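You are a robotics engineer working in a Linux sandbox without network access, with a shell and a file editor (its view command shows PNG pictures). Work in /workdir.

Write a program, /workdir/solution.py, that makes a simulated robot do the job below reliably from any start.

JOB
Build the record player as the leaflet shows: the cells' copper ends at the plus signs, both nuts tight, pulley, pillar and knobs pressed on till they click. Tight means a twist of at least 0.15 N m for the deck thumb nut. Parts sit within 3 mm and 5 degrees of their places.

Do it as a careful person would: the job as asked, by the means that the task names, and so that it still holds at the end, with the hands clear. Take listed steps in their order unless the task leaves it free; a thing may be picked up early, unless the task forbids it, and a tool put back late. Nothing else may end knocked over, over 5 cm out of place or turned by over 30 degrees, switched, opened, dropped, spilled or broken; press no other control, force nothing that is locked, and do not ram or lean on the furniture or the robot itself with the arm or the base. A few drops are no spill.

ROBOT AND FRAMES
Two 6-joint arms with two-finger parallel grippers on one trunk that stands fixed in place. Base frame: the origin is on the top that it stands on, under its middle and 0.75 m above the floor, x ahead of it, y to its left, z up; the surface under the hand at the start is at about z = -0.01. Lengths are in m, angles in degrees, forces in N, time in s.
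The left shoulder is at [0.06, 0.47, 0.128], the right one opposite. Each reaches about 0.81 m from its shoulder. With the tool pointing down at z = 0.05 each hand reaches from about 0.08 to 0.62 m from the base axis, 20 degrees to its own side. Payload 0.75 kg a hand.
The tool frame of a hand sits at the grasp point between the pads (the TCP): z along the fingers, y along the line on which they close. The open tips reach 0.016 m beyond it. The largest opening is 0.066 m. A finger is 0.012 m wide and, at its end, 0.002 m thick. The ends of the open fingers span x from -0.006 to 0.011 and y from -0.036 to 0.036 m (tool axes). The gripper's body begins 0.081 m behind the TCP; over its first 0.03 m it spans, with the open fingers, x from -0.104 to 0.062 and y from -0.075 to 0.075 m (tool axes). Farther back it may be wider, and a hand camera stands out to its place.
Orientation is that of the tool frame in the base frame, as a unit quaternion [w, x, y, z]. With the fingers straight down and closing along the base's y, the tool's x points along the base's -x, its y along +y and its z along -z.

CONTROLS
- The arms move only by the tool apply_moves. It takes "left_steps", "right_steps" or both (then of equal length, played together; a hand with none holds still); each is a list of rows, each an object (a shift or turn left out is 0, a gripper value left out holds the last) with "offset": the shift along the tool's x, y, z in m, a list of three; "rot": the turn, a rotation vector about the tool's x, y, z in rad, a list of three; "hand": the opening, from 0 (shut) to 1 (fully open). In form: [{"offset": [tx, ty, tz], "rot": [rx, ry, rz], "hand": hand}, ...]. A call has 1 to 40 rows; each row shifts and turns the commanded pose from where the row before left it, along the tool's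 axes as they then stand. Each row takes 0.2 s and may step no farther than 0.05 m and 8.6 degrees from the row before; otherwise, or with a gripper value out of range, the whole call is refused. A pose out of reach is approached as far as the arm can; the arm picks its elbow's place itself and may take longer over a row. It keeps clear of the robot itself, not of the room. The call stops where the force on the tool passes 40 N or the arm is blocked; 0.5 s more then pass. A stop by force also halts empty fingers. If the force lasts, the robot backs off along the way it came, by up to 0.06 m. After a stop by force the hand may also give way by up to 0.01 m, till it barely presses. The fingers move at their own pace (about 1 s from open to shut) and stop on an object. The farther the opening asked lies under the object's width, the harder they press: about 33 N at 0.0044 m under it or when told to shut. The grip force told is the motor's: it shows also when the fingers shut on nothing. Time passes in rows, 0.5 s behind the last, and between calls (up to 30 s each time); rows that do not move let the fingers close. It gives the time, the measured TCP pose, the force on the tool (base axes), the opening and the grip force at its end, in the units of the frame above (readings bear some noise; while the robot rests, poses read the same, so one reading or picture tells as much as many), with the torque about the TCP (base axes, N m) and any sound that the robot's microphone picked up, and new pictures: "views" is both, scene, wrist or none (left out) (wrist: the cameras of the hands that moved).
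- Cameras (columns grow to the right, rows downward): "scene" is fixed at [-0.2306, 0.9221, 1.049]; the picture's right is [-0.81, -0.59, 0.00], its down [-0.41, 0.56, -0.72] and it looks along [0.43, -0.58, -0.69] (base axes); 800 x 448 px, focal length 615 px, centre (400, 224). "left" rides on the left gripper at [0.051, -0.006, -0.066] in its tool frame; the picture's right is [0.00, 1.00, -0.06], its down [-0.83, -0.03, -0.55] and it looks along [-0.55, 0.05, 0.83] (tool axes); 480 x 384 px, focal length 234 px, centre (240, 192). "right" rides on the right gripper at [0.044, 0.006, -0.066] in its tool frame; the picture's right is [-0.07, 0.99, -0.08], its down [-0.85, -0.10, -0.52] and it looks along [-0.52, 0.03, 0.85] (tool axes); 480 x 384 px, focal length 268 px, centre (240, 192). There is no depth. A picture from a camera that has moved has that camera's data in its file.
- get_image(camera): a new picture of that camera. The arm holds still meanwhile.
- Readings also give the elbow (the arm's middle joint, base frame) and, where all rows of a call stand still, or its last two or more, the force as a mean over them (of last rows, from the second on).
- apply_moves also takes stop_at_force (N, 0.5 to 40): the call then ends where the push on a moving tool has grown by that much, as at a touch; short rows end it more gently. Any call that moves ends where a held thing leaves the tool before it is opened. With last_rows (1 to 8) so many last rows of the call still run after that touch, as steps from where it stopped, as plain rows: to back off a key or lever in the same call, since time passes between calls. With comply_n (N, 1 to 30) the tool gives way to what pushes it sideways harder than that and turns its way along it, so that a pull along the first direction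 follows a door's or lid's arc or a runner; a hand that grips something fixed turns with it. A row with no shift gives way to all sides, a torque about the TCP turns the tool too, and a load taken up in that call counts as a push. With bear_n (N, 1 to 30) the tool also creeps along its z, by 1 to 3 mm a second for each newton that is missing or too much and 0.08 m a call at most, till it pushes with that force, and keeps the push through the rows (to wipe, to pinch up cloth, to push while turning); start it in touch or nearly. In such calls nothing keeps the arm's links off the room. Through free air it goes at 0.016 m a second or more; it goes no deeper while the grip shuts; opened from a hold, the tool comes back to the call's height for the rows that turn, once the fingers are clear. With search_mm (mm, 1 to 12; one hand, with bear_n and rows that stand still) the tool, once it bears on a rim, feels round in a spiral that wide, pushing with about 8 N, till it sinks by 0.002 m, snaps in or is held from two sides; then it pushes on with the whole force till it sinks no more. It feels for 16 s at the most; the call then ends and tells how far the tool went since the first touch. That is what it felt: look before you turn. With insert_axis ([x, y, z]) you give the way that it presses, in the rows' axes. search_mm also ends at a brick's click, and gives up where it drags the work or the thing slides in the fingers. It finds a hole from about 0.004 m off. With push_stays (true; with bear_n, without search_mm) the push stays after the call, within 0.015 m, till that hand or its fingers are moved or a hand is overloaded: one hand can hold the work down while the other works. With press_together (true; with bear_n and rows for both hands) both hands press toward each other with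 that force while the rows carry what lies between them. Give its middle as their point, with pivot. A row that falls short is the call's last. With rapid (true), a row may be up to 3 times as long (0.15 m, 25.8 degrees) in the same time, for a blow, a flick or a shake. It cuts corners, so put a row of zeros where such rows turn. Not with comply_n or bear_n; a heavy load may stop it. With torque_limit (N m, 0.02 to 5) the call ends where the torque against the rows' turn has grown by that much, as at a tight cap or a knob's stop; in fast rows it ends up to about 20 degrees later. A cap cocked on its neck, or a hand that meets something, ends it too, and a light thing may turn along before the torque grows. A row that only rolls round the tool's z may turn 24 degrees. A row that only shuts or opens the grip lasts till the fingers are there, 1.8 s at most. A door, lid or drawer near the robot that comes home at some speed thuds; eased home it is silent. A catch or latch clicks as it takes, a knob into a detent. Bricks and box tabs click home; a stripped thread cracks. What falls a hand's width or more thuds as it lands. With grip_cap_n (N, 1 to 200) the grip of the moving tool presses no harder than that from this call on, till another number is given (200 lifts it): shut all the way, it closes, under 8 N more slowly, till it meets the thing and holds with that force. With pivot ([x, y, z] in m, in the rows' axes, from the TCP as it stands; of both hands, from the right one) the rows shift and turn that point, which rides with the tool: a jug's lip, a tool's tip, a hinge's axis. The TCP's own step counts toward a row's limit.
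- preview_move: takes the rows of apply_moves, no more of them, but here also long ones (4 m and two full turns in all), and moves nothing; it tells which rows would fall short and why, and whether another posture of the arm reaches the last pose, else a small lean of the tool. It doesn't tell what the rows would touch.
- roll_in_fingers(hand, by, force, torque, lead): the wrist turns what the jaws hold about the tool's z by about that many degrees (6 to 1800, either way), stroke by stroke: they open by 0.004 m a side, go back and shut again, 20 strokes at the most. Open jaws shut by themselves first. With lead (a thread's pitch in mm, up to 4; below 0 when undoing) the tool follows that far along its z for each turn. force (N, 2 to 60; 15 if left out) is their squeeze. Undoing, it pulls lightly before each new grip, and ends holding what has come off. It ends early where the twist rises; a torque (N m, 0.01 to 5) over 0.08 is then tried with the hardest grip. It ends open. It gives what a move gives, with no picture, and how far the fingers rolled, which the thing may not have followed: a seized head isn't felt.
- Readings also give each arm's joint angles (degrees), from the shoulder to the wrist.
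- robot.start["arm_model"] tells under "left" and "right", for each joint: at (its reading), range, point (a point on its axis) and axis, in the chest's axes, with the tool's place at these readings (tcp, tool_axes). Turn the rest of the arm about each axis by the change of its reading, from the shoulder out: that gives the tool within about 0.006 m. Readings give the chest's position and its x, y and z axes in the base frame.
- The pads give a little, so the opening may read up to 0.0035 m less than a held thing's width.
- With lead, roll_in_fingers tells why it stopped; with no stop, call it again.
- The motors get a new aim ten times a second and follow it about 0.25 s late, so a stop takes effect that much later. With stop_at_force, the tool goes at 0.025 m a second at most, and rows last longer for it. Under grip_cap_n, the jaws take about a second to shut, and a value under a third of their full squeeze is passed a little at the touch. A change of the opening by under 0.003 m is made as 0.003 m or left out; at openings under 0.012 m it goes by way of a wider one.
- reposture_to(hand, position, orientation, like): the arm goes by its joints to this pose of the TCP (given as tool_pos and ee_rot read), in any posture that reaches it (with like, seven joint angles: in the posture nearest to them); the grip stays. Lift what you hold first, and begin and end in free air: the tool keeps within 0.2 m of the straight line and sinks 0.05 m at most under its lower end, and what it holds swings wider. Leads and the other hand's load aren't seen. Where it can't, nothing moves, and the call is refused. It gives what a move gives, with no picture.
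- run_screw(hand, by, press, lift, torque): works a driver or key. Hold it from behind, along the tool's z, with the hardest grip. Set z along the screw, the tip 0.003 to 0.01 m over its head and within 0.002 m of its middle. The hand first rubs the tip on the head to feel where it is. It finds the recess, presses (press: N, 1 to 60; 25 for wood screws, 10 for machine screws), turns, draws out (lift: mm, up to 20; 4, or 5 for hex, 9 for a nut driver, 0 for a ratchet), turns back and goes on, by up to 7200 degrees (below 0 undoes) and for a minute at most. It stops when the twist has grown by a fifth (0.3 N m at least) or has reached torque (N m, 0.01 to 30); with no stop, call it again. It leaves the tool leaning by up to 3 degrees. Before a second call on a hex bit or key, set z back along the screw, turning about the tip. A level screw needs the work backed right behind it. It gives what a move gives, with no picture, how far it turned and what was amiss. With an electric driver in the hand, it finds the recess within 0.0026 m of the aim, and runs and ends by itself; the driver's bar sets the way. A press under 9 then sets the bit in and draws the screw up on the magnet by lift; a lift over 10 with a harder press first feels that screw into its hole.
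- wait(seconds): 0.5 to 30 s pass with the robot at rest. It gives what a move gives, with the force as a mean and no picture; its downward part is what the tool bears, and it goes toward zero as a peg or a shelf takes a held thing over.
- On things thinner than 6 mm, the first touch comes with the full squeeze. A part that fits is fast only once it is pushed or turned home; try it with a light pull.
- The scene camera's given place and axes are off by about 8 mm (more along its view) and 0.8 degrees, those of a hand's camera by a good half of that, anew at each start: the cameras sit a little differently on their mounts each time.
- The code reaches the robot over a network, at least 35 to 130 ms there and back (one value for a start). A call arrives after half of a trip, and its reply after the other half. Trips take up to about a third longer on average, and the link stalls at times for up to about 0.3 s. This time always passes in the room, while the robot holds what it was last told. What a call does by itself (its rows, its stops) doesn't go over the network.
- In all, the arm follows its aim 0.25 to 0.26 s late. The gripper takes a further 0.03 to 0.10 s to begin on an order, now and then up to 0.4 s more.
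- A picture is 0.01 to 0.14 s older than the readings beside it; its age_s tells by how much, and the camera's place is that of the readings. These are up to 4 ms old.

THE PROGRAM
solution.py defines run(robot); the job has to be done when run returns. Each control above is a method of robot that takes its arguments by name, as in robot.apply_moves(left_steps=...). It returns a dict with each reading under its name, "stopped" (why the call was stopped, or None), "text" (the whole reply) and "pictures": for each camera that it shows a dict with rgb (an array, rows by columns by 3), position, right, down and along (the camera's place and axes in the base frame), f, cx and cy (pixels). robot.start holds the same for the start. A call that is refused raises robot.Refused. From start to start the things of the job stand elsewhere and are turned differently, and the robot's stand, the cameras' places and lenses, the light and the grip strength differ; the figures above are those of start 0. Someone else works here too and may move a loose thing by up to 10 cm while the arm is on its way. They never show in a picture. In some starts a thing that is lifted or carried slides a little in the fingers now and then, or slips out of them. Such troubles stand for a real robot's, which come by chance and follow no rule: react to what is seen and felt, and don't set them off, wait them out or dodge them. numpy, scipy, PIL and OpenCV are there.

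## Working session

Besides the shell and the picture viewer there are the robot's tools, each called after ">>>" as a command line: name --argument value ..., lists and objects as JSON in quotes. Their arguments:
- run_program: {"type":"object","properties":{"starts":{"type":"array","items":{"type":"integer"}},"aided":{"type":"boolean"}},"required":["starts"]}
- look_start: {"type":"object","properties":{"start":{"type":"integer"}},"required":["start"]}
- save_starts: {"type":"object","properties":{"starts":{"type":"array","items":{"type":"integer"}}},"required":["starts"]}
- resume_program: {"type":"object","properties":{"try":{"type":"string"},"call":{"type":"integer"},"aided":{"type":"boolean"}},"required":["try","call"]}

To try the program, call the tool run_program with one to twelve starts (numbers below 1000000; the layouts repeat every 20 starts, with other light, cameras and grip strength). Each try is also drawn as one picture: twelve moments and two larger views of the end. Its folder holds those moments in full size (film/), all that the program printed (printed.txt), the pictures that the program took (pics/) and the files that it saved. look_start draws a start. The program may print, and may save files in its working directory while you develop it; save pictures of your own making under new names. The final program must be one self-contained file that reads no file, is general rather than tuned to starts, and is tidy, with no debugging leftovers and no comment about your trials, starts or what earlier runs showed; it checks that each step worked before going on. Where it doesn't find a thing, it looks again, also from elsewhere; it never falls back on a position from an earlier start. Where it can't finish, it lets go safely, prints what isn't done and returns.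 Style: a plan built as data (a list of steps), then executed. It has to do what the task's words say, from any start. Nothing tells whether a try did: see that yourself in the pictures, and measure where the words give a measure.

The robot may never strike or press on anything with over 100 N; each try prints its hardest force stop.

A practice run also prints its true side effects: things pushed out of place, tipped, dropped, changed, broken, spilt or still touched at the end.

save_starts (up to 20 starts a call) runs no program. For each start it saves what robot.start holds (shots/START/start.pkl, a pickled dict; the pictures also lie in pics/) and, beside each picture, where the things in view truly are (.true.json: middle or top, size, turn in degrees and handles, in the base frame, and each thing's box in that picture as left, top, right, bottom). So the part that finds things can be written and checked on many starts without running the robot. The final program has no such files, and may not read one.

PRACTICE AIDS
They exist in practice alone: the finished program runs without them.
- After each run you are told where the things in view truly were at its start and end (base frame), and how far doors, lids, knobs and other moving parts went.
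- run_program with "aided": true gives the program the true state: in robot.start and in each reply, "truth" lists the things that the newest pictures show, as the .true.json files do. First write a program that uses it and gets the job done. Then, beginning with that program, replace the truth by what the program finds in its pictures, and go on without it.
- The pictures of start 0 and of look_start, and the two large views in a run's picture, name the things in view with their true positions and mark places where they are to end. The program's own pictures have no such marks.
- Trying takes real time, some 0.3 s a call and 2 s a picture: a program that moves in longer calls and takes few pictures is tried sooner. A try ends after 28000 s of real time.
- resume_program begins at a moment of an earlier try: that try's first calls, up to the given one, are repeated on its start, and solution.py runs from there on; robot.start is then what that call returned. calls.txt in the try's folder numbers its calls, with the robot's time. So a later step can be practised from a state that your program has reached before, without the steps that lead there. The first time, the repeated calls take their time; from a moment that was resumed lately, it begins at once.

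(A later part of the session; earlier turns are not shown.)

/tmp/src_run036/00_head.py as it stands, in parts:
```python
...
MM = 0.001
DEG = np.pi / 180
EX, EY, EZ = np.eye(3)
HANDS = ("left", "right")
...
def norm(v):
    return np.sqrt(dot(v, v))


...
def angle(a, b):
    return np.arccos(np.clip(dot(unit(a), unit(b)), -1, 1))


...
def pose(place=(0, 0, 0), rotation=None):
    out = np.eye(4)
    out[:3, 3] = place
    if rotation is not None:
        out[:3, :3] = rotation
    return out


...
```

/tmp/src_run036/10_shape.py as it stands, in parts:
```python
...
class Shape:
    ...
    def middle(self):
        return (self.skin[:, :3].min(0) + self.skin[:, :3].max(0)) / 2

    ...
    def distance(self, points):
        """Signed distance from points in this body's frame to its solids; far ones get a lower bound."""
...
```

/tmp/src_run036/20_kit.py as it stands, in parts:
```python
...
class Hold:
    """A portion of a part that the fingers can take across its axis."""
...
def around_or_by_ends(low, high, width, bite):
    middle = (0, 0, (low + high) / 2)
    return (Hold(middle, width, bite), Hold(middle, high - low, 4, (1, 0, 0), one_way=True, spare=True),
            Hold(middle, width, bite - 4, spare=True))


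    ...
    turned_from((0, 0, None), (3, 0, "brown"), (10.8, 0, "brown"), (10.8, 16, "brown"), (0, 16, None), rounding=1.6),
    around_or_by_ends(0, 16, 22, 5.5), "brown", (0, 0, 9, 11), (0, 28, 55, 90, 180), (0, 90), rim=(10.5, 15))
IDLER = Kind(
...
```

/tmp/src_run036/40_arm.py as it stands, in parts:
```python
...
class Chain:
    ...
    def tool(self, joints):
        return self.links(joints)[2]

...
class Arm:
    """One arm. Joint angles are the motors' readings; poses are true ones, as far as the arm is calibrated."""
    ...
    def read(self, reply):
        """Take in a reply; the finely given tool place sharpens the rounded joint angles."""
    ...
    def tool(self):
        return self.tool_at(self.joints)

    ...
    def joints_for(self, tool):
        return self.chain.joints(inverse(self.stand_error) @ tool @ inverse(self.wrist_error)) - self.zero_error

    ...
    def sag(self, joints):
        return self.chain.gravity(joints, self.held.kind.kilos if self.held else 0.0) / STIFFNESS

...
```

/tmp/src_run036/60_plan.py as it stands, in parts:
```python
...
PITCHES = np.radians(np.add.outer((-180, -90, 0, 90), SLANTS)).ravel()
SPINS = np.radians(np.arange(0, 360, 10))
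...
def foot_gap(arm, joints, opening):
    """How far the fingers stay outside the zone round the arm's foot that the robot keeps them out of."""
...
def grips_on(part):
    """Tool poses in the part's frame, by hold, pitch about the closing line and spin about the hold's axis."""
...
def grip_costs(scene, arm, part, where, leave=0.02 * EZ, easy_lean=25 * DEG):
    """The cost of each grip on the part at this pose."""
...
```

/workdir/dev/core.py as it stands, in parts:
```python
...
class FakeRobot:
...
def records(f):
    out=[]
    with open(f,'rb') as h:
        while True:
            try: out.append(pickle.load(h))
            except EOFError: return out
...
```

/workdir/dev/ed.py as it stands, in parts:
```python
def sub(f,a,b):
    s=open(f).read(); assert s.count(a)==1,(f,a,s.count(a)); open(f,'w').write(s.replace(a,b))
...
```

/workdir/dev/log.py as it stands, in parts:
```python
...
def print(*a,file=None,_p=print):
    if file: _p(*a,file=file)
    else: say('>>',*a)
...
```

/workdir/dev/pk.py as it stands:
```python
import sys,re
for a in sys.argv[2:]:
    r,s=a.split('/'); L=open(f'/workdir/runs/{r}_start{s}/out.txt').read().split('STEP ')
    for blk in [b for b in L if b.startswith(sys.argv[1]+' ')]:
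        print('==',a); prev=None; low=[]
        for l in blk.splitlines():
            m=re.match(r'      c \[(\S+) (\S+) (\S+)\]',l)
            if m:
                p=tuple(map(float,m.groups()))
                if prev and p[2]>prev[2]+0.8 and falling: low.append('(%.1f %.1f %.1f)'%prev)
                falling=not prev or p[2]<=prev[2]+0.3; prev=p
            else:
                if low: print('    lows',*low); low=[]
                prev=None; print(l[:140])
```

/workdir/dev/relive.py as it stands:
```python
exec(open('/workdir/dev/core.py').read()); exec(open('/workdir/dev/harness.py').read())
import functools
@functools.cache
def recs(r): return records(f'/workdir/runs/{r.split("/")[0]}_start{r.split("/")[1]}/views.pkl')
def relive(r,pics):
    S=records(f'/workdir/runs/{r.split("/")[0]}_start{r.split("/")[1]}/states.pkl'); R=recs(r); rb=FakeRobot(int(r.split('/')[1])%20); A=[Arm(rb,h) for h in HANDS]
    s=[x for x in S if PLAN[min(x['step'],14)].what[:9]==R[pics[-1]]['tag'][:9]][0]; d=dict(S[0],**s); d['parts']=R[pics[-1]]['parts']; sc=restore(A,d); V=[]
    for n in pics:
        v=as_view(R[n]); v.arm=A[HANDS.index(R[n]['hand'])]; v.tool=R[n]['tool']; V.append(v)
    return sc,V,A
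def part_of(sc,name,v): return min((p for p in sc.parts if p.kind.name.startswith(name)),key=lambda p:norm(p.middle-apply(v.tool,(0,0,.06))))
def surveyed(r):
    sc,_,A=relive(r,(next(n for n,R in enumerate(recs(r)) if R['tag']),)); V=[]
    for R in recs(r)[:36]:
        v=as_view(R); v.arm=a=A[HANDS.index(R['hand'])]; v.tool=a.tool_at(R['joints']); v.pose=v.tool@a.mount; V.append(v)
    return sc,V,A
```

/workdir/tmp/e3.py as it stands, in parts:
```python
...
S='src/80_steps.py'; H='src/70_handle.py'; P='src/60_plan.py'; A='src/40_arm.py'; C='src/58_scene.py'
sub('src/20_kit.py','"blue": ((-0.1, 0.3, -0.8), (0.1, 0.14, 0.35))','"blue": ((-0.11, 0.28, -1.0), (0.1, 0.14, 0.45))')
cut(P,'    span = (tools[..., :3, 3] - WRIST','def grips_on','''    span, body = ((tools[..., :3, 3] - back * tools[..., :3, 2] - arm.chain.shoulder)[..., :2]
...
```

```bash
cd /workdir && grep -n "out of reach\|robot's body" runs/036_start96/calls.txt | head -3 | cut -c1-300; head -3 runs/036_start96/calls.txt | cut -c1-200; cat > tmp/t.py <<'E'
exec(open('/workdir/dev/relive.py').read())
M=records('/workdir/runs/036_start96/moves.pkl'); sc,V,A=relive('036/96',(146,)); a=A[1]
for i,(n,q0,a0,aims,q,F,T,o,s,k) in enumerate(M):
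    if n=='right' and len(aims)>10 and i>700:
        t=a.chain.tool(aims[-1]); d=norm(t[:2,3]-(.178,-.376))
        if d<.03 and t[2,3]<.06:
            g=foot_gap(a,aims,k.get('opening',o))/MM
            print(i,len(aims),'q',np.round(aims[-1]/DEG),'miss %.1f'%(norm(a.chain.tool(q)[:3,3]-t[:3,3])/MM),'lean %.0f'%(angle(t[:3,2],-EZ)/DEG),'gap end %.0f min %.0f at %d'%(g[-1],g.min(),g.argmin()+1),'o %.0f'%(o/MM),'from',np.round(q0/DEG))
E
python3 tmp/t.py
```

```text
1 0.8 s reposture_to
2 1.6 s reposture_to
3 5.4 s apply_moves
873 23 q [ -5.  -1. 147.  27.  73.  23.] miss 38.9 lean 44 gap end -4 min -4 at 21 o 32 from [ 97.   2. 108. -36.  67.  87.]
882 24 q [ -5.  -1. 147.  27.  73.  23.] miss 37.1 lean 44 gap end -4 min -4 at 22 o 32 from [ 96.   2. 107. -36.  67.  86.]
895 23 q [ -4.  -1. 147.  27.  73.  23.] miss 36.6 lean 44 gap end -3 min -3 at 21 o 32 from [ 97.   2. 108. -36.  68.  86.]
904 24 q [  1.   2. 144.  23.  75.  21.] miss 31.3 lean 44 gap end 3 min 3 at 24 o 32 from [ 97.   2. 108. -36.  67.  86.]
917 23 q [ -5.  -1. 147.  27.  73.  23.] miss 37.6 lean 44 gap end -4 min -4 at 23 o 32 from [ 97.   2. 107. -36.  67.  86.]
926 22 q [  1.   2. 143.  23.  75.  21.] miss 30.1 lean 44 gap end 4 min 4 at 22 o 32 from [ 97.   2. 107. -36.  67.  86.]
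939 23 q [ -4.  -1. 147.  27.  73.  23.] miss 38.0 lean 44 gap end -4 min -4 at 21 o 32 from [ 97.   2. 107. -36.  67.  86.]
948 22 q [  0.   2. 144.  23.  75.  21.] miss 31.5 lean 44 gap end 3 min 3 at 20 o 32 from [ 97.   2. 107. -36.  67.  87.]
961 23 q [  0.   2. 144.  23.  75.  21.] miss 29.9 lean 44 gap end 3 min 3 at 23 o 32 from [ 96.   2. 107. -36.  67.  86.]
970 23 q [  1.   2. 143.  23.  75.  21.] miss 30.1 lean 44 gap end 4 min 4 at 23 o 32 from [ 97.   1. 108. -36.  67.  86.]
983 22 q [  0.   2. 144.  23.  75.  21.] miss 29.5 lean 44 gap end 3 min 3 at 20 o 32 from [ 97.   2. 107. -36.  67.  86.]
992 23 q [ -4.  -1. 147.  27.  73.  23.] miss 38.4 lean 44 gap end -4 min -4 at 21 o 32 from [ 97.   2. 107. -36.  67.  86.]
1005 19 q [ 39. -23. 152.  -2.  56. -54.] miss 25.6 lean 6 gap end 9 min 9 at 19 o 32 from [ 97.   2. 107. -36.  67.  86.]
1020 23 q [ 47. -18. 149.  -9.  60. -53.] miss 22.5 lean 13 gap end 10 min 10 at 23 o 32 from [ -5. -24. 111.  -0.  93.  -0.]
1033 27 q [  1.   2. 144.  23.  75.  21.] miss 29.4 lean 44 gap end 3 min 3 at 25 o 32 from [ 93.  -8. 119. -34.  54.  65.]
1042 27 q [ -4.  -1. 147.  27.  73.  23.] miss 36.8 lean 44 gap end -3 min -3 at 27 o 32 from [ 95.   2. 107. -36.  66.  85.]
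1055 18 q [ 54.   3. 135. -15.  78. -12.] miss 2.3 lean 38 gap end 38 min 38 at 15 o 32 from [ 97.  -0. 110. -36.  67.  87.]
```

```bash
cd /workdir && grep -l "robot's body" runs/*/out.txt; cat > tmp/t.py <<'E'
exec(open('/workdir/dev/relive.py').read())
for f in sorted(glob.glob('/workdir/runs/0[23]*/moves.pkl')):
    st=int(f.split('start')[1].split('/')[0]); M=records(f); rb=FakeRobot(st%20); A={h:Arm(rb,h) for h in HANDS}; out=[]
    for i,(n,q0,a0,aims,q,F,T,o,s,k) in enumerate(M):
        if not len(aims): continue
        a=A[n]; g=foot_gap(a,aims[-1],o)/MM
        if g<26:
            t=a.chain.tool(aims[-1]); e=a.chain.tool(q-a.sag(q))
            out.append((g,'%s %d %s q %s gap %.0f reached %.0f miss %.0f lean %.0f o %.0f r %.0f z %.0f'%(f.split('/')[-2],i,n[0],np.round(aims[-1]/DEG),g,foot_gap(a,q,o)/MM,norm(e[:3,3]-t[:3,3])/MM,angle(t[:3,2],-EZ)/DEG,o/MM,norm(t[:2,3]-a.chain.shoulder[:2])/MM,t[2,3]/MM)))
    for g,l in sorted(out)[:2]+(sorted(out)[-8:] if st==96 else []): print(l)
E
python3 tmp/t.py
```

```text
runs/011_start4/out.txt
runs/015_start3/out.txt
runs/021_start10/out.txt
runs/024_start24/out.txt
runs/024_start29/out.txt
runs/025_start29/out.txt
runs/029_start49/out.txt
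runs/036_start96/out.txt
020_start9 24 r q [   9.  -20.  141.   14.   69. -118.] gap 24 reached 23 miss 4 lean 16 o 66 r 187 z 85
021_start10 766 r q [  -0.   -3.  144.   37.   73. -147.] gap 19 reached 23 miss 7 lean 45 o 66 r 187 z 56
021_start18 530 r q [  -5.  -10.  142.   27.   71. -142.] gap 22 reached 22 miss 3 lean 32 o 66 r 187 z 65
021_start19 41 r q [  20.  -26.  143.   12.   73. -129.] gap 7 reached 7 miss 5 lean 15 o 66 r 161 z 94
021_start5 996 r q [ 12. -27. 145.   2.  62. -85.] gap 18 reached 15 miss 2 lean 2 o 66 r 184 z 84
021_start5 997 r q [ 31. -22. 143. -14.  66. 122.] gap 18 reached 17 miss 3 lean 15 o 66 r 183 z 80
024_start24 41 r q [   4.  -17.  142.   17.   79. -147.] gap -1 reached 3 miss 13 lean 28 o 66 r 152 z 84
024_start24 45 r q [ 82. -15. 140. -23.  79. 147.] gap 11 reached 11 miss 4 lean 32 o 66 r 169 z 91
024_start29 46 r q [138. -19. 143. -22.  83. 147.] gap -4 reached 6 miss 15 lean 34 o 66 r 146 z 98
024_start29 41 r q [  59.  -15.  140.   17.   84. -148.] gap 0 reached -1 miss 2 lean 33 o 66 r 146 z 95
025_start23 624 r q [ 42. -27. 145.   0.  60.  99.] gap 24 reached 23 miss 4 lean 2 o 66 r 190 z 83
025_start29 830 r q [ 74. -16. 146. -22.  76. -35.] gap -17 reached 6 miss 32 lean 33 o 66 r 145 z 72
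025_start29 833 r q [ 74. -16. 146. -22.  76. -35.] gap -17 reached -2 miss 20 lean 33 o 66 r 145 z 72
025_start31 884 r q [ 54. -17. 150.  -4.  57.  -9.] gap 24 reached 23 miss 3 lean 10 o 32 r 156 z 32
025_start31 885 r q [ 54. -16. 151.  -4.  55. -10.] gap 24 reached 23 miss 2 lean 10 o 32 r 157 z 26
025_start36 983 r q [ 48. -12. 149. -11.  55. -20.] gap 22 reached 21 miss 4 lean 15 o 32 r 161 z 20
025_start36 984 r q [ 48. -11. 149. -11.  54. -20.] gap 22 reached 22 miss 4 lean 15 o 32 r 161 z 16
029_start45 1067 r q [ 31. -21. 142. -14.  67. 122.] gap 19 reached 17 miss 3 lean 15 o 66 r 183 z 79
029_start49 1033 r q [ 40. -25. 153.  -7.  61. -36.] gap -8 reached 8 miss 62 lean 11 o 31 r 134 z 43
029_start49 990 r q [  6. -10. 147.  17.  71.  25.] gap -6 reached 6 miss 58 lean 31 o 31 r 135 z 45
029_start55 901 r q [ 35.   8. 138.   8.  72.   3.] gap 23 reached 25 miss 5 lean 39 o 31 r 148 z 12
029_start55 899 r q [ 36.   6. 138.   7.  74.   4.] gap 23 reached 25 miss 5 lean 39 o 31 r 148 z 22
029_start57 692 r q [  18.   -7.  137.   20.   77. -151.] gap 24 reached 24 miss 3 lean 32 o 66 r 179 z 70
033_start61 773 r q [ 77.  10. 137.  -1.  79.  -1.] gap 15 reached 13 miss 3 lean 46 o 31 r 132 z 23
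033_start61 771 r q [ 77.   6. 136.  -1.  84.  -1.] gap 15 reached 13 miss 2 lean 46 o 31 r 132 z 43
033_start64 45 r q [ 63. -23. 141. -13.  75. -36.] gap 18 reached 17 miss 4 lean 18 o 66 r 168 z 97
033_start64 51 r q [  81.  -30.  144.   -5.   66. -101.] gap 20 reached 20 miss 5 lean 4 o 66 r 178 z 98
033_start69 43 r q [ 94. -16. 148.   1.  66.   4.] gap 13 reached 14 miss 4 lean 17 o 59 r 138 z 43
033_start69 1001 r q [ 35.  -6. 146.  -3.  65.  -4.] gap 14 reached 14 miss 5 lean 25 o 31 r 139 z 24
033_start71 804 r q [ 55. -18. 150.  -4.  56.  -9.] gap 23 reached 24 miss 4 lean 10 o 31 r 156 z 32
033_start71 806 r q [ 55. -16. 151.  -4.  54.  -9.] gap 24 reached 24 miss 4 lean 10 o 31 r 156 z 23
033_start75 651 r q [ 30.  -4. 141.  11.  73.   7.] gap 19 reached 20 miss 4 lean 31 o 31 r 149 z 41
033_start75 654 r q [ 31.   1. 143.  11.  67.   7.] gap 19 reached 20 miss 5 lean 31 o 31 r 149 z 16
033_start77 854 r q [  18.   -6.  137.   19.   77. -151.] gap 25 reached 25 miss 3 lean 33 o 66 r 179 z 69
033_start78 936 r q [  12.  -21.  145.   16.   62. -119.] gap 19 reached 19 miss 4 lean 15 o 66 r 186 z 69
034_start65 947 r q [ 31. -21. 143. -14.  66. 122.] gap 18 reached 17 miss 3 lean 15 o 66 r 183 z 78
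034_start65 946 r q [ 12. -27. 144.   2.  62. -64.] gap 25 reached 24 miss 3 lean 2 o 66 r 186 z 84
035_start81 827 r q [ 78.   2. 141.  -1.  75.  -1.] gap 9 reached 9 miss 3 lean 39 o 31 r 128 z 29
035_start81 828 r q [ 77.   4. 141.  -1.  74.  -1.] gap 9 reached 9 miss 3 lean 38 o 31 r 128 z 23
035_start85 898 r q [ 31. -21. 143. -14.  66. 122.] gap 18 reached 16 miss 3 lean 15 o 66 r 183 z 79
035_start89 804 r q [ 35.  -6. 146.  -3.  64.  -3.] gap 12 reached 14 miss 7 lean 24 o 31 r 138 z 21
035_start89 802 r q [ 35.  -8. 146.  -3.  67.  -4.] gap 12 reached 13 miss 5 lean 24 o 31 r 138 z 31
036_start91 1244 r q [ 55. -17. 151.  -4.  54. -10.] gap 24 reached 24 miss 4 lean 9 o 31 r 156 z 25
036_start91 1242 r q [ 55. -21. 149.  -4.  60.  -9.] gap 24 reached 24 miss 4 lean 9 o 31 r 156 z 47
036_start95 925 r q [ 60.  -6. 137.  -7.  79. 165.] gap 24 reached 25 miss 3 lean 31 o 66 r 157 z 63
036_start95 919 r q [ 60.  -5. 137.  -7.  79. 165.] gap 24 reached 24 miss 3 lean 31 o 66 r 158 z 63
036_start96 992 r q [ -4.  -1. 147.  27.  73.  23.] gap -4 reached 16 miss 42 lean 44 o 32 r 142 z 35
036_start96 873 r q [ -5.  -1. 147.  27.  73.  23.] gap -4 reached 16 miss 42 lean 44 o 32 r 142 z 35
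036_start96 904 r q [  1.   2. 144.  23.  75.  21.] gap 3 reached 17 miss 35 lean 44 o 32 r 145 z 36
036_start96 948 r q [  0.   2. 144.  23.  75.  21.] gap 3 reached 17 miss 35 lean 44 o 32 r 145 z 36
036_start96 983 r q [  0.   2. 144.  23.  75.  21.] gap 3 reached 17 miss 33 lean 44 o 32 r 145 z 36
036_start96 926 r q [  1.   2. 143.  23.  75.  21.] gap 4 reached 17 miss 33 lean 44 o 32 r 146 z 36
036_start96 970 r q [  1.   2. 143.  23.  75.  21.] gap 4 reached 17 miss 33 lean 44 o 32 r 146 z 36
036_start96 1005 r q [ 39. -23. 152.  -2.  56. -54.] gap 8 reached 19 miss 30 lean 6 o 32 r 154 z 40
036_start96 1020 r q [ 47. -18. 149.  -9.  60. -53.] gap 10 reached 18 miss 26 lean 13 o 32 r 156 z 40
036_start96 876 r q [ 53. -18. 143. -12.  68. -25.] gap 22 reached 21 miss 3 lean 16 o 66 r 172 z 71
036_start97 796 r q [  18.   -7.  137.   19.   77. -151.] gap 24 reached 25 miss 3 lean 32 o 66 r 179 z 70
```

```bash
cd /workdir && python3 dev/show.py 3 330 036/96:145 036/96:146 036/96:311; cat > tmp/t.py <<'E'
exec(open('/workdir/dev/relive.py').read())
for n in (147,310):
  sc,V,A=relive('036/96',(n,)); a=A[1]; part=min(sc.parts,key=lambda p:norm(p.middle-(.178,-.376,0)))
  print(part.pose[:3,2],part.middle, 'board gap',(sc.board.distance(part.middle[None]-.003*EZ)/MM-10.8))
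  c=grip_costs(sc,a,part,part.pose); G=grips_on(part)
  for idx in np.argsort(c.ravel())[:12]:
    i=np.unravel_index(idx,c.shape); t=part.pose@G[i]; q=a.joints_for(t)
    print(i[0],PITCHES[i[1]]/DEG,SPINS[i[2]]/DEG,'%.1f'%c[i],np.round(q/DEG),'gap %.0f'%(foot_gap(a,q,.032)/MM))
E
python3 tmp/t.py;  python3 dev/pk.py 9 036/96 | tail -22
```

```text
[0. 0. 1.] [ 0.18 -0.37  0.  ] board gap [1.74]
2 -45.0 310.0 48.8 [ -4.   5. 148.  28.  67.  20.] gap -3
2 -45.0 320.0 58.7 [  1.   7. 144.  24.  69.  18.] gap 4
2 -37.0 310.0 69.3 [  0.  -2. 150.  26.  62.  26.] gap -4
2 135.0 280.0 inf [  71.   76.  112.  -31.  130. -176.] gap 32
2 135.0 290.0 inf [  76.   76.  114.  -34.  128. -174.] gap 27
2 135.0 300.0 inf [  81.   77.  117.  -37.  125. -171.] gap 22
2 135.0 310.0 inf [  86.   77.  119.  -40.  123. -167.] gap 17
2 135.0 320.0 inf [  91.   79.  122.  -42.  121. -163.] gap 12
2 135.0 330.0 inf [  96.   80.  125.  -45.  119. -158.] gap 8
2 135.0 340.0 inf [ 101.   83.  128.  -46.  116. -152.] gap 4
2 135.0 350.0 inf [ 106.   85.  130.  -48.  114. -146.] gap 1
2 135.0 200.0 inf [  30.   75.  105.    6.  136. -181.] gap 48
[-0. -0.  1.] [ 0.18 -0.37  0.  ] board gap [1.78]
2 -45.0 310.0 46.0 [ -4.   5. 148.  28.  67.  20.] gap -4
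2 -45.0 320.0 57.1 [  1.   7. 144.  24.  69.  18.] gap 4
2 -37.0 310.0 60.8 [  0.  -2. 151.  26.  62.  26.] gap -4
2 135.0 280.0 inf [  71.   75.  112.  -31.  130. -176.] gap 32
2 135.0 290.0 inf [  76.   76.  114.  -34.  128. -174.] gap 27
2 135.0 300.0 inf [  81.   77.  117.  -37.  125. -171.] gap 22
2 135.0 310.0 inf [  86.   77.  119.  -40.  123. -167.] gap 17
2 135.0 320.0 inf [  91.   79.  122.  -42.  121. -163.] gap 12
2 135.0 330.0 inf [  96.   80.  125.  -45.  119. -158.] gap 8
2 135.0 340.0 inf [ 101.   83.  128.  -46.  116. -152.] gap 4
2 135.0 350.0 inf [ 106.   85.  130.  -48.  114. -146.] gap 1
2 135.0 200.0 inf [  30.   75.  105.    6.  136. -181.] gap 48
>> first knob pressed on: out of the right arm's reach; looking again
  measure deck  0.74 moved [0.0 -0.1 -0.1] tilt 0 pic 296
  measure knob  0.37 moved [0.1 0.2 0.1] tilt 0 pic 298
>> first knob pressed on: out of the right arm's reach; looking again
  measure deck  0.73 moved [-0.4 0.4 0.1] tilt 0 pic 304
  find_again knob True moved [-0.1 -0.2 0.1] pic 308
  measure knob  0.38 moved [0.2 0.3 0.1] tilt 0 pic 310
    follow [0.1 0.0 -0.2] 0.45 pic 315
  picked right lean 37 off [-2.1 0.1 1.5] w 19.2/21.5 31N
  put down at [210.1 -57.0 5.2] tilt 0
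    grip moved [0.6 0.0 0.5] [0.0 0.1 0.0] pic 316
  measure knob  0.54 moved [0.8 -1.6 -1.0] tilt 0 pic 318
    follow [0.1 0.6 -0.3] 0.21 pic 319
  picked right lean 0 off [0.3 -0.1 -0.9] w 19.8/21.5 31N
    grip moved [0.1 0.1 -0.0] [0.1 -0.1 -0.0] pic 320
    sight deck 0.69 [-0.2 -0.6 -0.6]
    grip moved [-0.0 0.0 -0.0] [-0.0 -0.1 0.0] pic 321
    sight deck 0.73 [0.2 0.0 0.4]
  IN pecks 1 at [0.1 0.3 -3.2] lean 0
   TEXT heard: snap
  bore 30.0 click went 6.1 left 3.5 F 20
>> Done: first knob pressed on
```

View /workdir/tmp/a.png

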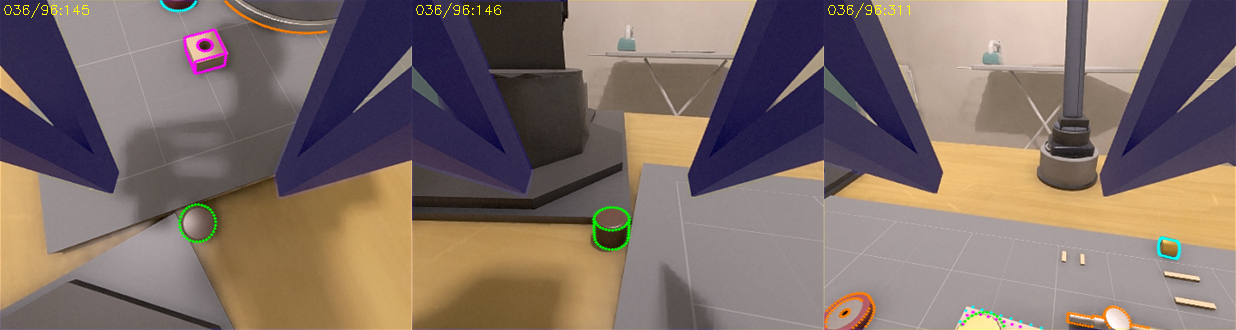

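```bash
cd /workdir && cat > tmp/e.py <<'E'
exec(open('/workdir/dev/ed.py').read())
sub('src/20_kit.py','''    around_or_by_ends(0, 16, 22, 5.5), "brown", (0, 0, 9, 11), (0, 28, 55, 90, 180), (0, 90), rim=(10.5, 15))''',
'''    (*around_or_by_ends(0, 16, 22, 5.5), Hold((0, 0, 8), 22, -3, spare=True)), "brown", (0, 0, 9, 11),
    (0, 28, 55, 90, 180), (0, 90), rim=(10.5, 15))''')
E
python3 tmp/e.py; sed -i 's/\[:12\]/[:6]/' tmp/t.py; python3 tmp/t.py
```

```text
[0. 0. 1.] [ 0.18 -0.37  0.  ] board gap [1.74]
3 -14.0 70.0 14.6 [ 48. -11. 149. -11.  56. -20.] gap 23
3 -8.0 70.0 14.7 [ 46. -16. 152.  -9.  52. -24.] gap 19
3 -14.0 80.0 14.7 [ 51. -12. 149. -13.  56. -26.] gap 20
3 -8.0 59.99999999999999 14.9 [ 44. -16. 152.  -7.  52. -16.] gap 22
3 -4.0 59.99999999999999 14.9 [ 43. -19. 154.  -6.  49. -18.] gap 19
3 -21.0 80.0 14.9 [ 54.  -7. 146. -15.  61. -21.] gap 25
[-0. -0.  1.] [ 0.18 -0.37  0.  ] board gap [1.78]
3 -14.0 70.0 14.6 [ 48. -12. 149. -11.  56. -20.] gap 23
3 -8.0 70.0 14.7 [ 46. -17. 152.  -9.  52. -24.] gap 18
3 -14.0 80.0 14.7 [ 51. -12. 150. -13.  56. -26.] gap 20
3 -8.0 59.99999999999999 14.8 [ 44. -16. 152.  -7.  52. -16.] gap 22
3 -4.0 59.99999999999999 14.8 [ 43. -19. 154.  -6.  49. -18.] gap 19
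3 -21.0 70.0 14.9 [ 51.  -6. 145. -12.  61. -16.] gap 28
```

```bash
cd /workdir && python3 dev/pk.py 8 036/91 036/92 036/96 036/99 036/97
```

```text
== 036/91
8 pulley pressed on call 998 t 1546.0 real 3130
  measure pulley FAILED 0.00 moved [0.0 0.0 0.0] tilt 0 pic 152
  find_again pulley True moved [-37.2 87.6 -0.1] pic 156
  measure pulley  0.75 moved [-0.1 -0.5 0.4] tilt 0 pic 158
    follow [-0.1 0.0 0.1] 0.17 pic 159
  picked right lean 14 off [0.7 0.1 0.4] w 11.8/13.7 33N
    grip moved [0.2 -0.2 -0.0] [-0.2 -0.2 0.0] pic 160
    sight deck 0.72 [0.2 0.3 -0.0]
    sight motor 0.35 [-1.2 1.0 -0.0]
    grip moved [0.0 -0.1 -0.0] [-0.1 -0.0 0.0] pic 161
    sight deck 0.75 [-0.3 -0.4 0.1]
    sight motor 0.36 [-0.5 -0.2 -0.0]
    lows (1.8 2.5 -0.8) (-0.3 1.5 -0.7) (0.8 -0.4 -0.6) (0.3 -0.4 0.9) (-1.1 0.4 -0.6) (0.1 -0.1 -0.6) (0.1 -0.2 0.8) (1.1 0.4 -0.7)
  NOT IN pecks 8 at [-1.3 -1.1 -0.6] lean 14
    grip moved [-0.0 -0.0 -0.1] [-0.1 -0.1 0.0] pic 162
    sight deck 0.75 [0.1 -0.3 0.1]
    sight motor 0.30 [0.3 0.3 0.0]
    lows (1.0 0.9 -0.6) (1.5 0.7 -0.5) (0.1 -2.3 -0.6) (1.0 1.2 -0.8) (3.1 1.7 -0.9) (3.4 0.3 -0.9) (0.8 2.0 -0.8)
  NOT IN pecks 8 at [-1.9 0.1 -0.9] lean 14
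    grip moved [-0.1 -0.0 -0.2] [-0.0 -0.1 0.0] pic 163
    sight deck 0.76 [0.1 0.2 0.0]
    sight motor 0.34 [-0.4 0.1 -0.0]
    lows (-0.0 -1.2 -0.5) (0.7 0.1 -0.9) (-2.7 0.3 -0.8) (0.6 3.6 -0.5) (2.0 -1.4 -0.7) (-0.2 0.5 -0.7) (2.1 2.2 -0.5)
  NOT IN pecks 8 at [-4.8 -3.5 -0.5] lean 14
>> pulley pressed on: the pulley did not find its seat; looking again
  put down at [237.2 -49.0 2.0] tilt 0
    grip moved [-0.2 -0.1 0.0] [-0.1 0.0 0.0] pic 164
  measure deck  0.71 moved [0.2 0.1 0.3] tilt 0 pic 166
  measure pulley  0.77 moved [0.3 0.8 -0.1] tilt 0 pic 168
    follow [0.0 0.3 -0.2] 0.19 pic 169
  picked right lean 14 off [-0.5 -0.0 -0.3] w 12.5/13.7 33N
    grip moved [0.1 -0.2 0.0] [-0.2 0.1 -0.0] pic 170
    sight deck 0.73 [-0.0 0.3 -0.1]
    sight motor 0.63 [0.6 -0.2 -0.0]
    grip moved [-0.0 -0.0 -0.0] [0.0 0.0 0.0] pic 171
    sight deck 0.73 [0.2 0.0 -0.1]
    sight motor 0.29 [-0.2 0.4 0.0]
    lows (0.3 0.3 -1.2) (1.3 2.1 -1.0) (1.2 0.1 -1.2) (0.3 0.5 -1.4) (-0.6 -1.6 -1.2) (1.4 -0.0 -1.3) (-1.8 -1.3 -0.9)
  NOT IN pecks 8 at [0.1 2.3 -1.6] lean 14
    grip moved [-0.1 -0.0 -0.0] [0.0 0.0 0.0] pic 172
    sight deck 0.72 [0.2 -0.0 -0.1]
    sight motor 0.00 [-0.0 -0.0 -0.0]
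    lows (1.8 0.5 -1.1) (2.6 1.4 -0.7) (2.4 0.4 -1.5) (1.2 0.8 -1.3) (-1.0 3.0 -1.2) (0.2 0.6 -1.3) (1.1 0.7 -1.2)
  NOT IN pecks 8 at [0.5 -0.4 -1.4] lean 14
    grip moved [-0.0 -0.0 -0.0] [0.0 0.2 0.0] pic 173
    sight deck 0.70 [-0.3 0.1 0.2]
    sight motor 0.00 [0.0 -0.0 -0.0]
    lows (-1.0 -0.7 0.7) (1.6 -0.0 -1.4) (-0.4 2.7 -1.6) (-0.1 1.0 -1.6) (-1.7 1.0 -1.8)
  IN pecks 5 at [1.3 -2.4 -4.4] lean 14
   TEXT heard: snap
  bore 30.0 click went 5.0 left 3.3 F 17
>> Done: pulley pressed on
== 036/92
8 pulley pressed on call 931 t 1447.5 real 2878
  measure pulley  0.74 moved [0.2 -0.5 0.4] tilt 0 pic 131
    follow [0.0 0.0 0.1] 0.21 pic 132
  picked right lean 8 off [-1.0 -0.0 -0.8] w 11.8/13.2 34N
    grip moved [0.1 -0.0 -0.0] [-0.0 0.0 0.0] pic 133
    sight deck 0.73 [-0.1 0.3 0.7]
    sight motor 0.57 [-1.3 0.8 -0.0]
    grip moved [0.0 -0.1 -0.0] [-0.1 0.2 0.0] pic 134
    sight deck 0.76 [-0.3 0.4 0.1]
    sight motor 0.30 [0.2 0.1 0.0]
    lows (1.3 0.6 -1.5) (-1.0 0.6 -0.3) (0.3 1.1 -0.9) (0.8 1.9 -0.9) (1.5 2.2 -1.0) (0.9 0.2 -1.4) (0.5 -0.3 -1.3) (1.5 2.4 -1.4)
  NOT IN pecks 8 at [-0.4 -1.0 -1.3] lean 8
    grip moved [0.1 -0.1 -0.0] [-0.1 0.0 0.0] pic 135
    sight deck 0.78 [0.4 -0.4 0.0]
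    sight motor 0.50 [-0.2 0.0 0.0]
    lows (-0.5 -1.6 1.3) (1.8 -1.5 1.8) (-0.3 0.3 -1.2) (0.4 1.0 -1.3) (0.2 -1.1 -1.3) (0.6 1.9 -1.7) (0.1 -0.8 -1.5) (-1.8 0.5 -1.6) (5.1 2.9 -1.4) (-1.2 0.2 -1.8)
  NOT IN pecks 8 at [1.5 0.5 -1.7] lean 8
    grip moved [-0.0 0.0 -0.1] [-0.0 0.2 0.0] pic 136
    sight deck 0.74 [-0.0 0.4 0.2]
    sight motor 0.40 [-0.0 -0.1 -0.0]
    lows (-0.1 0.7 -1.9) (1.7 -1.1 -1.9) (-1.1 0.3 -2.0) (0.4 -1.1 -1.8) (-0.8 0.0 -1.5) (-0.4 -1.1 -2.0) (-1.9 1.1 -2.2)
  NOT IN pecks 8 at [-4.4 -4.5 -2.0] lean 8
>> pulley pressed on: the pulley did not find its seat; looking again
  put down at [304.4 -176.3 8.7] tilt 0
    grip moved [-0.1 -0.0 -0.4] [-0.0 0.1 0.0] pic 137
  measure deck  0.76 moved [-0.1 -0.3 -0.2] tilt 0 pic 139
  measure pulley  0.73 moved [-0.2 0.3 0.2] tilt 0 pic 141
    follow [-0.3 0.2 0.0] 0.22 pic 142
  picked right lean 14 off [-0.3 0.0 0.6] w 12.0/13.2 33N
    grip moved [0.2 -0.0 0.0] [-0.0 -0.2 -0.0] pic 143
    sight deck 0.84 [0.3 0.0 -0.0]
    sight motor 0.60 [0.1 0.7 0.0]
    grip moved [-0.1 -0.0 -0.0] [0.0 -0.0 0.0] pic 144
    sight deck 0.84 [-0.2 -0.1 -0.0]
    sight motor 0.00 [-0.0 -0.0 -0.0]
    lows (1.6 1.8 -0.3) (0.7 0.6 -0.8) (1.9 2.2 -0.2) (-2.0 0.2 1.3) (1.9 0.7 -0.5) (2.8 1.7 -1.0)
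  NOT IN pecks 8 at [0.1 0.4 -0.7] lean 14
    grip moved [-0.0 -0.0 -0.0] [0.0 0.2 0.0] pic 145
    sight deck 0.82 [0.1 0.2 0.1]
    sight motor 0.18 [0.0 0.0 -0.0]
    lows (-0.3 -0.3 -0.7) (3.1 1.2 -0.9) (2.1 1.0 -0.8) (1.8 3.3 -0.6) (2.4 0.6 -1.1) (-0.3 0.8 -1.0) (2.5 0.6 -1.1)
  NOT IN pecks 8 at [-0.3 3.0 -1.3] lean 14
    grip moved [0.0 -0.0 -0.0] [0.0 0.0 0.0] pic 146
    sight deck 0.82 [0.0 -0.0 0.1]
    sight motor 0.00 [-0.0 -0.0 -0.0]
    lows (0.9 0.5 -0.9) (-0.6 -0.5 -1.3) (-0.5 1.9 -1.3) (1.3 -0.5 -1.3)
  IN pecks 5 at [1.8 -3.1 -7.2] lean 14
   TEXT heard: snap
  bore 30.0 click went 1.8 left 3.5 F 14
>> Done: pulley pressed on
== 036/96
8 pulley pressed on call 941 t 1470.0 real 2899
  measure pulley  0.77 moved [0.0 0.2 0.4] tilt 0 pic 137
    follow [-0.3 -0.5 0.1] 0.18 pic 138
  picked right lean 8 off [-0.2 0.1 -0.7] w 12.5/13.7 31N
    grip moved [-0.0 0.0 -0.2] [-0.0 -0.2 0.0] pic 139
    sight deck 0.81 [0.4 -0.1 1.0]
    sight motor 0.39 [-1.5 -0.4 -0.0]
    grip moved [-0.1 0.0 -0.0] [0.0 -0.2 -0.0] pic 140
    sight deck 0.84 [-0.4 -0.4 -0.1]
    sight motor 0.44 [-0.1 -0.1 -0.0]
    lows (1.9 2.6 -0.4) (2.2 1.5 -0.3) (1.3 3.1 -0.5) (-0.1 1.3 -0.5) (1.9 0.4 -0.5) (1.8 1.5 -0.5) (1.5 1.2 -0.5)
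  NOT IN pecks 8 at [-0.0 0.4 -0.5] lean 8
    grip moved [-0.0 0.0 -0.2] [-0.0 -0.1 0.0] pic 141
    sight deck 0.81 [0.2 0.0 -0.0]
    sight motor 0.44 [-0.2 -0.3 -0.0]
  IN pecks 1 at [1.7 -0.2 -4.1] lean 8
  bore 30.0  went 9.8 left -1.1 F 18
    sight deck 0.78 [0.5 0.4 -0.2]
  measure pulley  0.74 moved [1.1 2.1 6.4] tilt 0 pic 143
  rise 1.6
  truth pulley [61.6 66.2 62.3] tilt 0 yaw -102.0 case [0.4, 0.005] -105.0
    follow [-0.3 0.1 0.1] 0.18 pic 144
   TEXT heard: snap
  bore 37.0 click went 4.1 left 4.3 F 24
>> Done: pulley pressed on
== 036/99
8 pulley pressed on call 1118 t 1666.6 real 3739
  measure pulley  0.70 moved [0.2 0.1 0.1] tilt 0 pic 137
    follow [-0.1 0.3 0.0] 0.14 pic 138
  picked right lean 21 off [-0.3 0.0 -0.7] w 12.7/13.8 30N
    grip moved [0.1 -0.1 -0.1] [-0.1 0.1 0.0] pic 139
    sight deck 0.69 [-0.6 -0.3 1.0]
    sight motor 0.51 [-0.4 0.2 0.0]
    grip moved [0.1 -0.0 -0.0] [-0.0 0.3 0.0] pic 140
    sight deck 0.78 [-0.2 0.2 0.1]
    sight motor 0.50 [0.3 0.3 0.0]
    lows (-0.7 -1.0 0.4) (2.3 1.5 -0.9) (0.2 1.2 -1.1) (1.2 2.5 -1.0) (-0.0 1.1 -1.2) (0.4 1.1 -0.6) (3.7 2.1 -1.0) (2.4 1.8 -0.9) (-0.4 -0.3 -0.7) (2.9 1.9 -1.2)
  IN pecks 7 at [-0.8 -0.3 -3.4] lean 21
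   TEXT heard: snap
  bore 30.0 click went 10.2 left -0.8 F 17
>> Done: pulley pressed on
== 036/97
8 pulley pressed on call 894 t 1410.2 real 3008
  measure pulley  0.75 moved [0.2 -0.2 0.1] tilt 0 pic 127
    follow [0.1 -0.2 0.2] 0.25 pic 128
  picked right lean 14 off [-0.2 0.0 -0.6] w 12.2/13.7 34N
    grip moved [-0.0 -0.0 -0.1] [0.0 -0.0 -0.0] pic 129
    sight deck 0.73 [0.0 0.5 0.3]
    sight motor 0.34 [0.5 0.5 0.0]
    grip moved [-0.0 0.0 -0.0] [0.0 -0.1 -0.0] pic 130
    sight deck 0.72 [-0.3 -0.1 -0.3]
    sight motor 0.39 [-0.8 -0.3 -0.0]
    lows (-1.4 -0.8 -0.5) (-0.1 0.9 -0.7) (0.1 0.1 -0.6) (-1.5 -1.5 -0.9) (-0.1 0.2 -0.7)
  IN pecks 6 at [1.8 -1.4 -3.7] lean 14
   TEXT heard: snap
  bore 30.0 click went 4.7 left 4.4 F 20
>> Done: pulley pressed on
```

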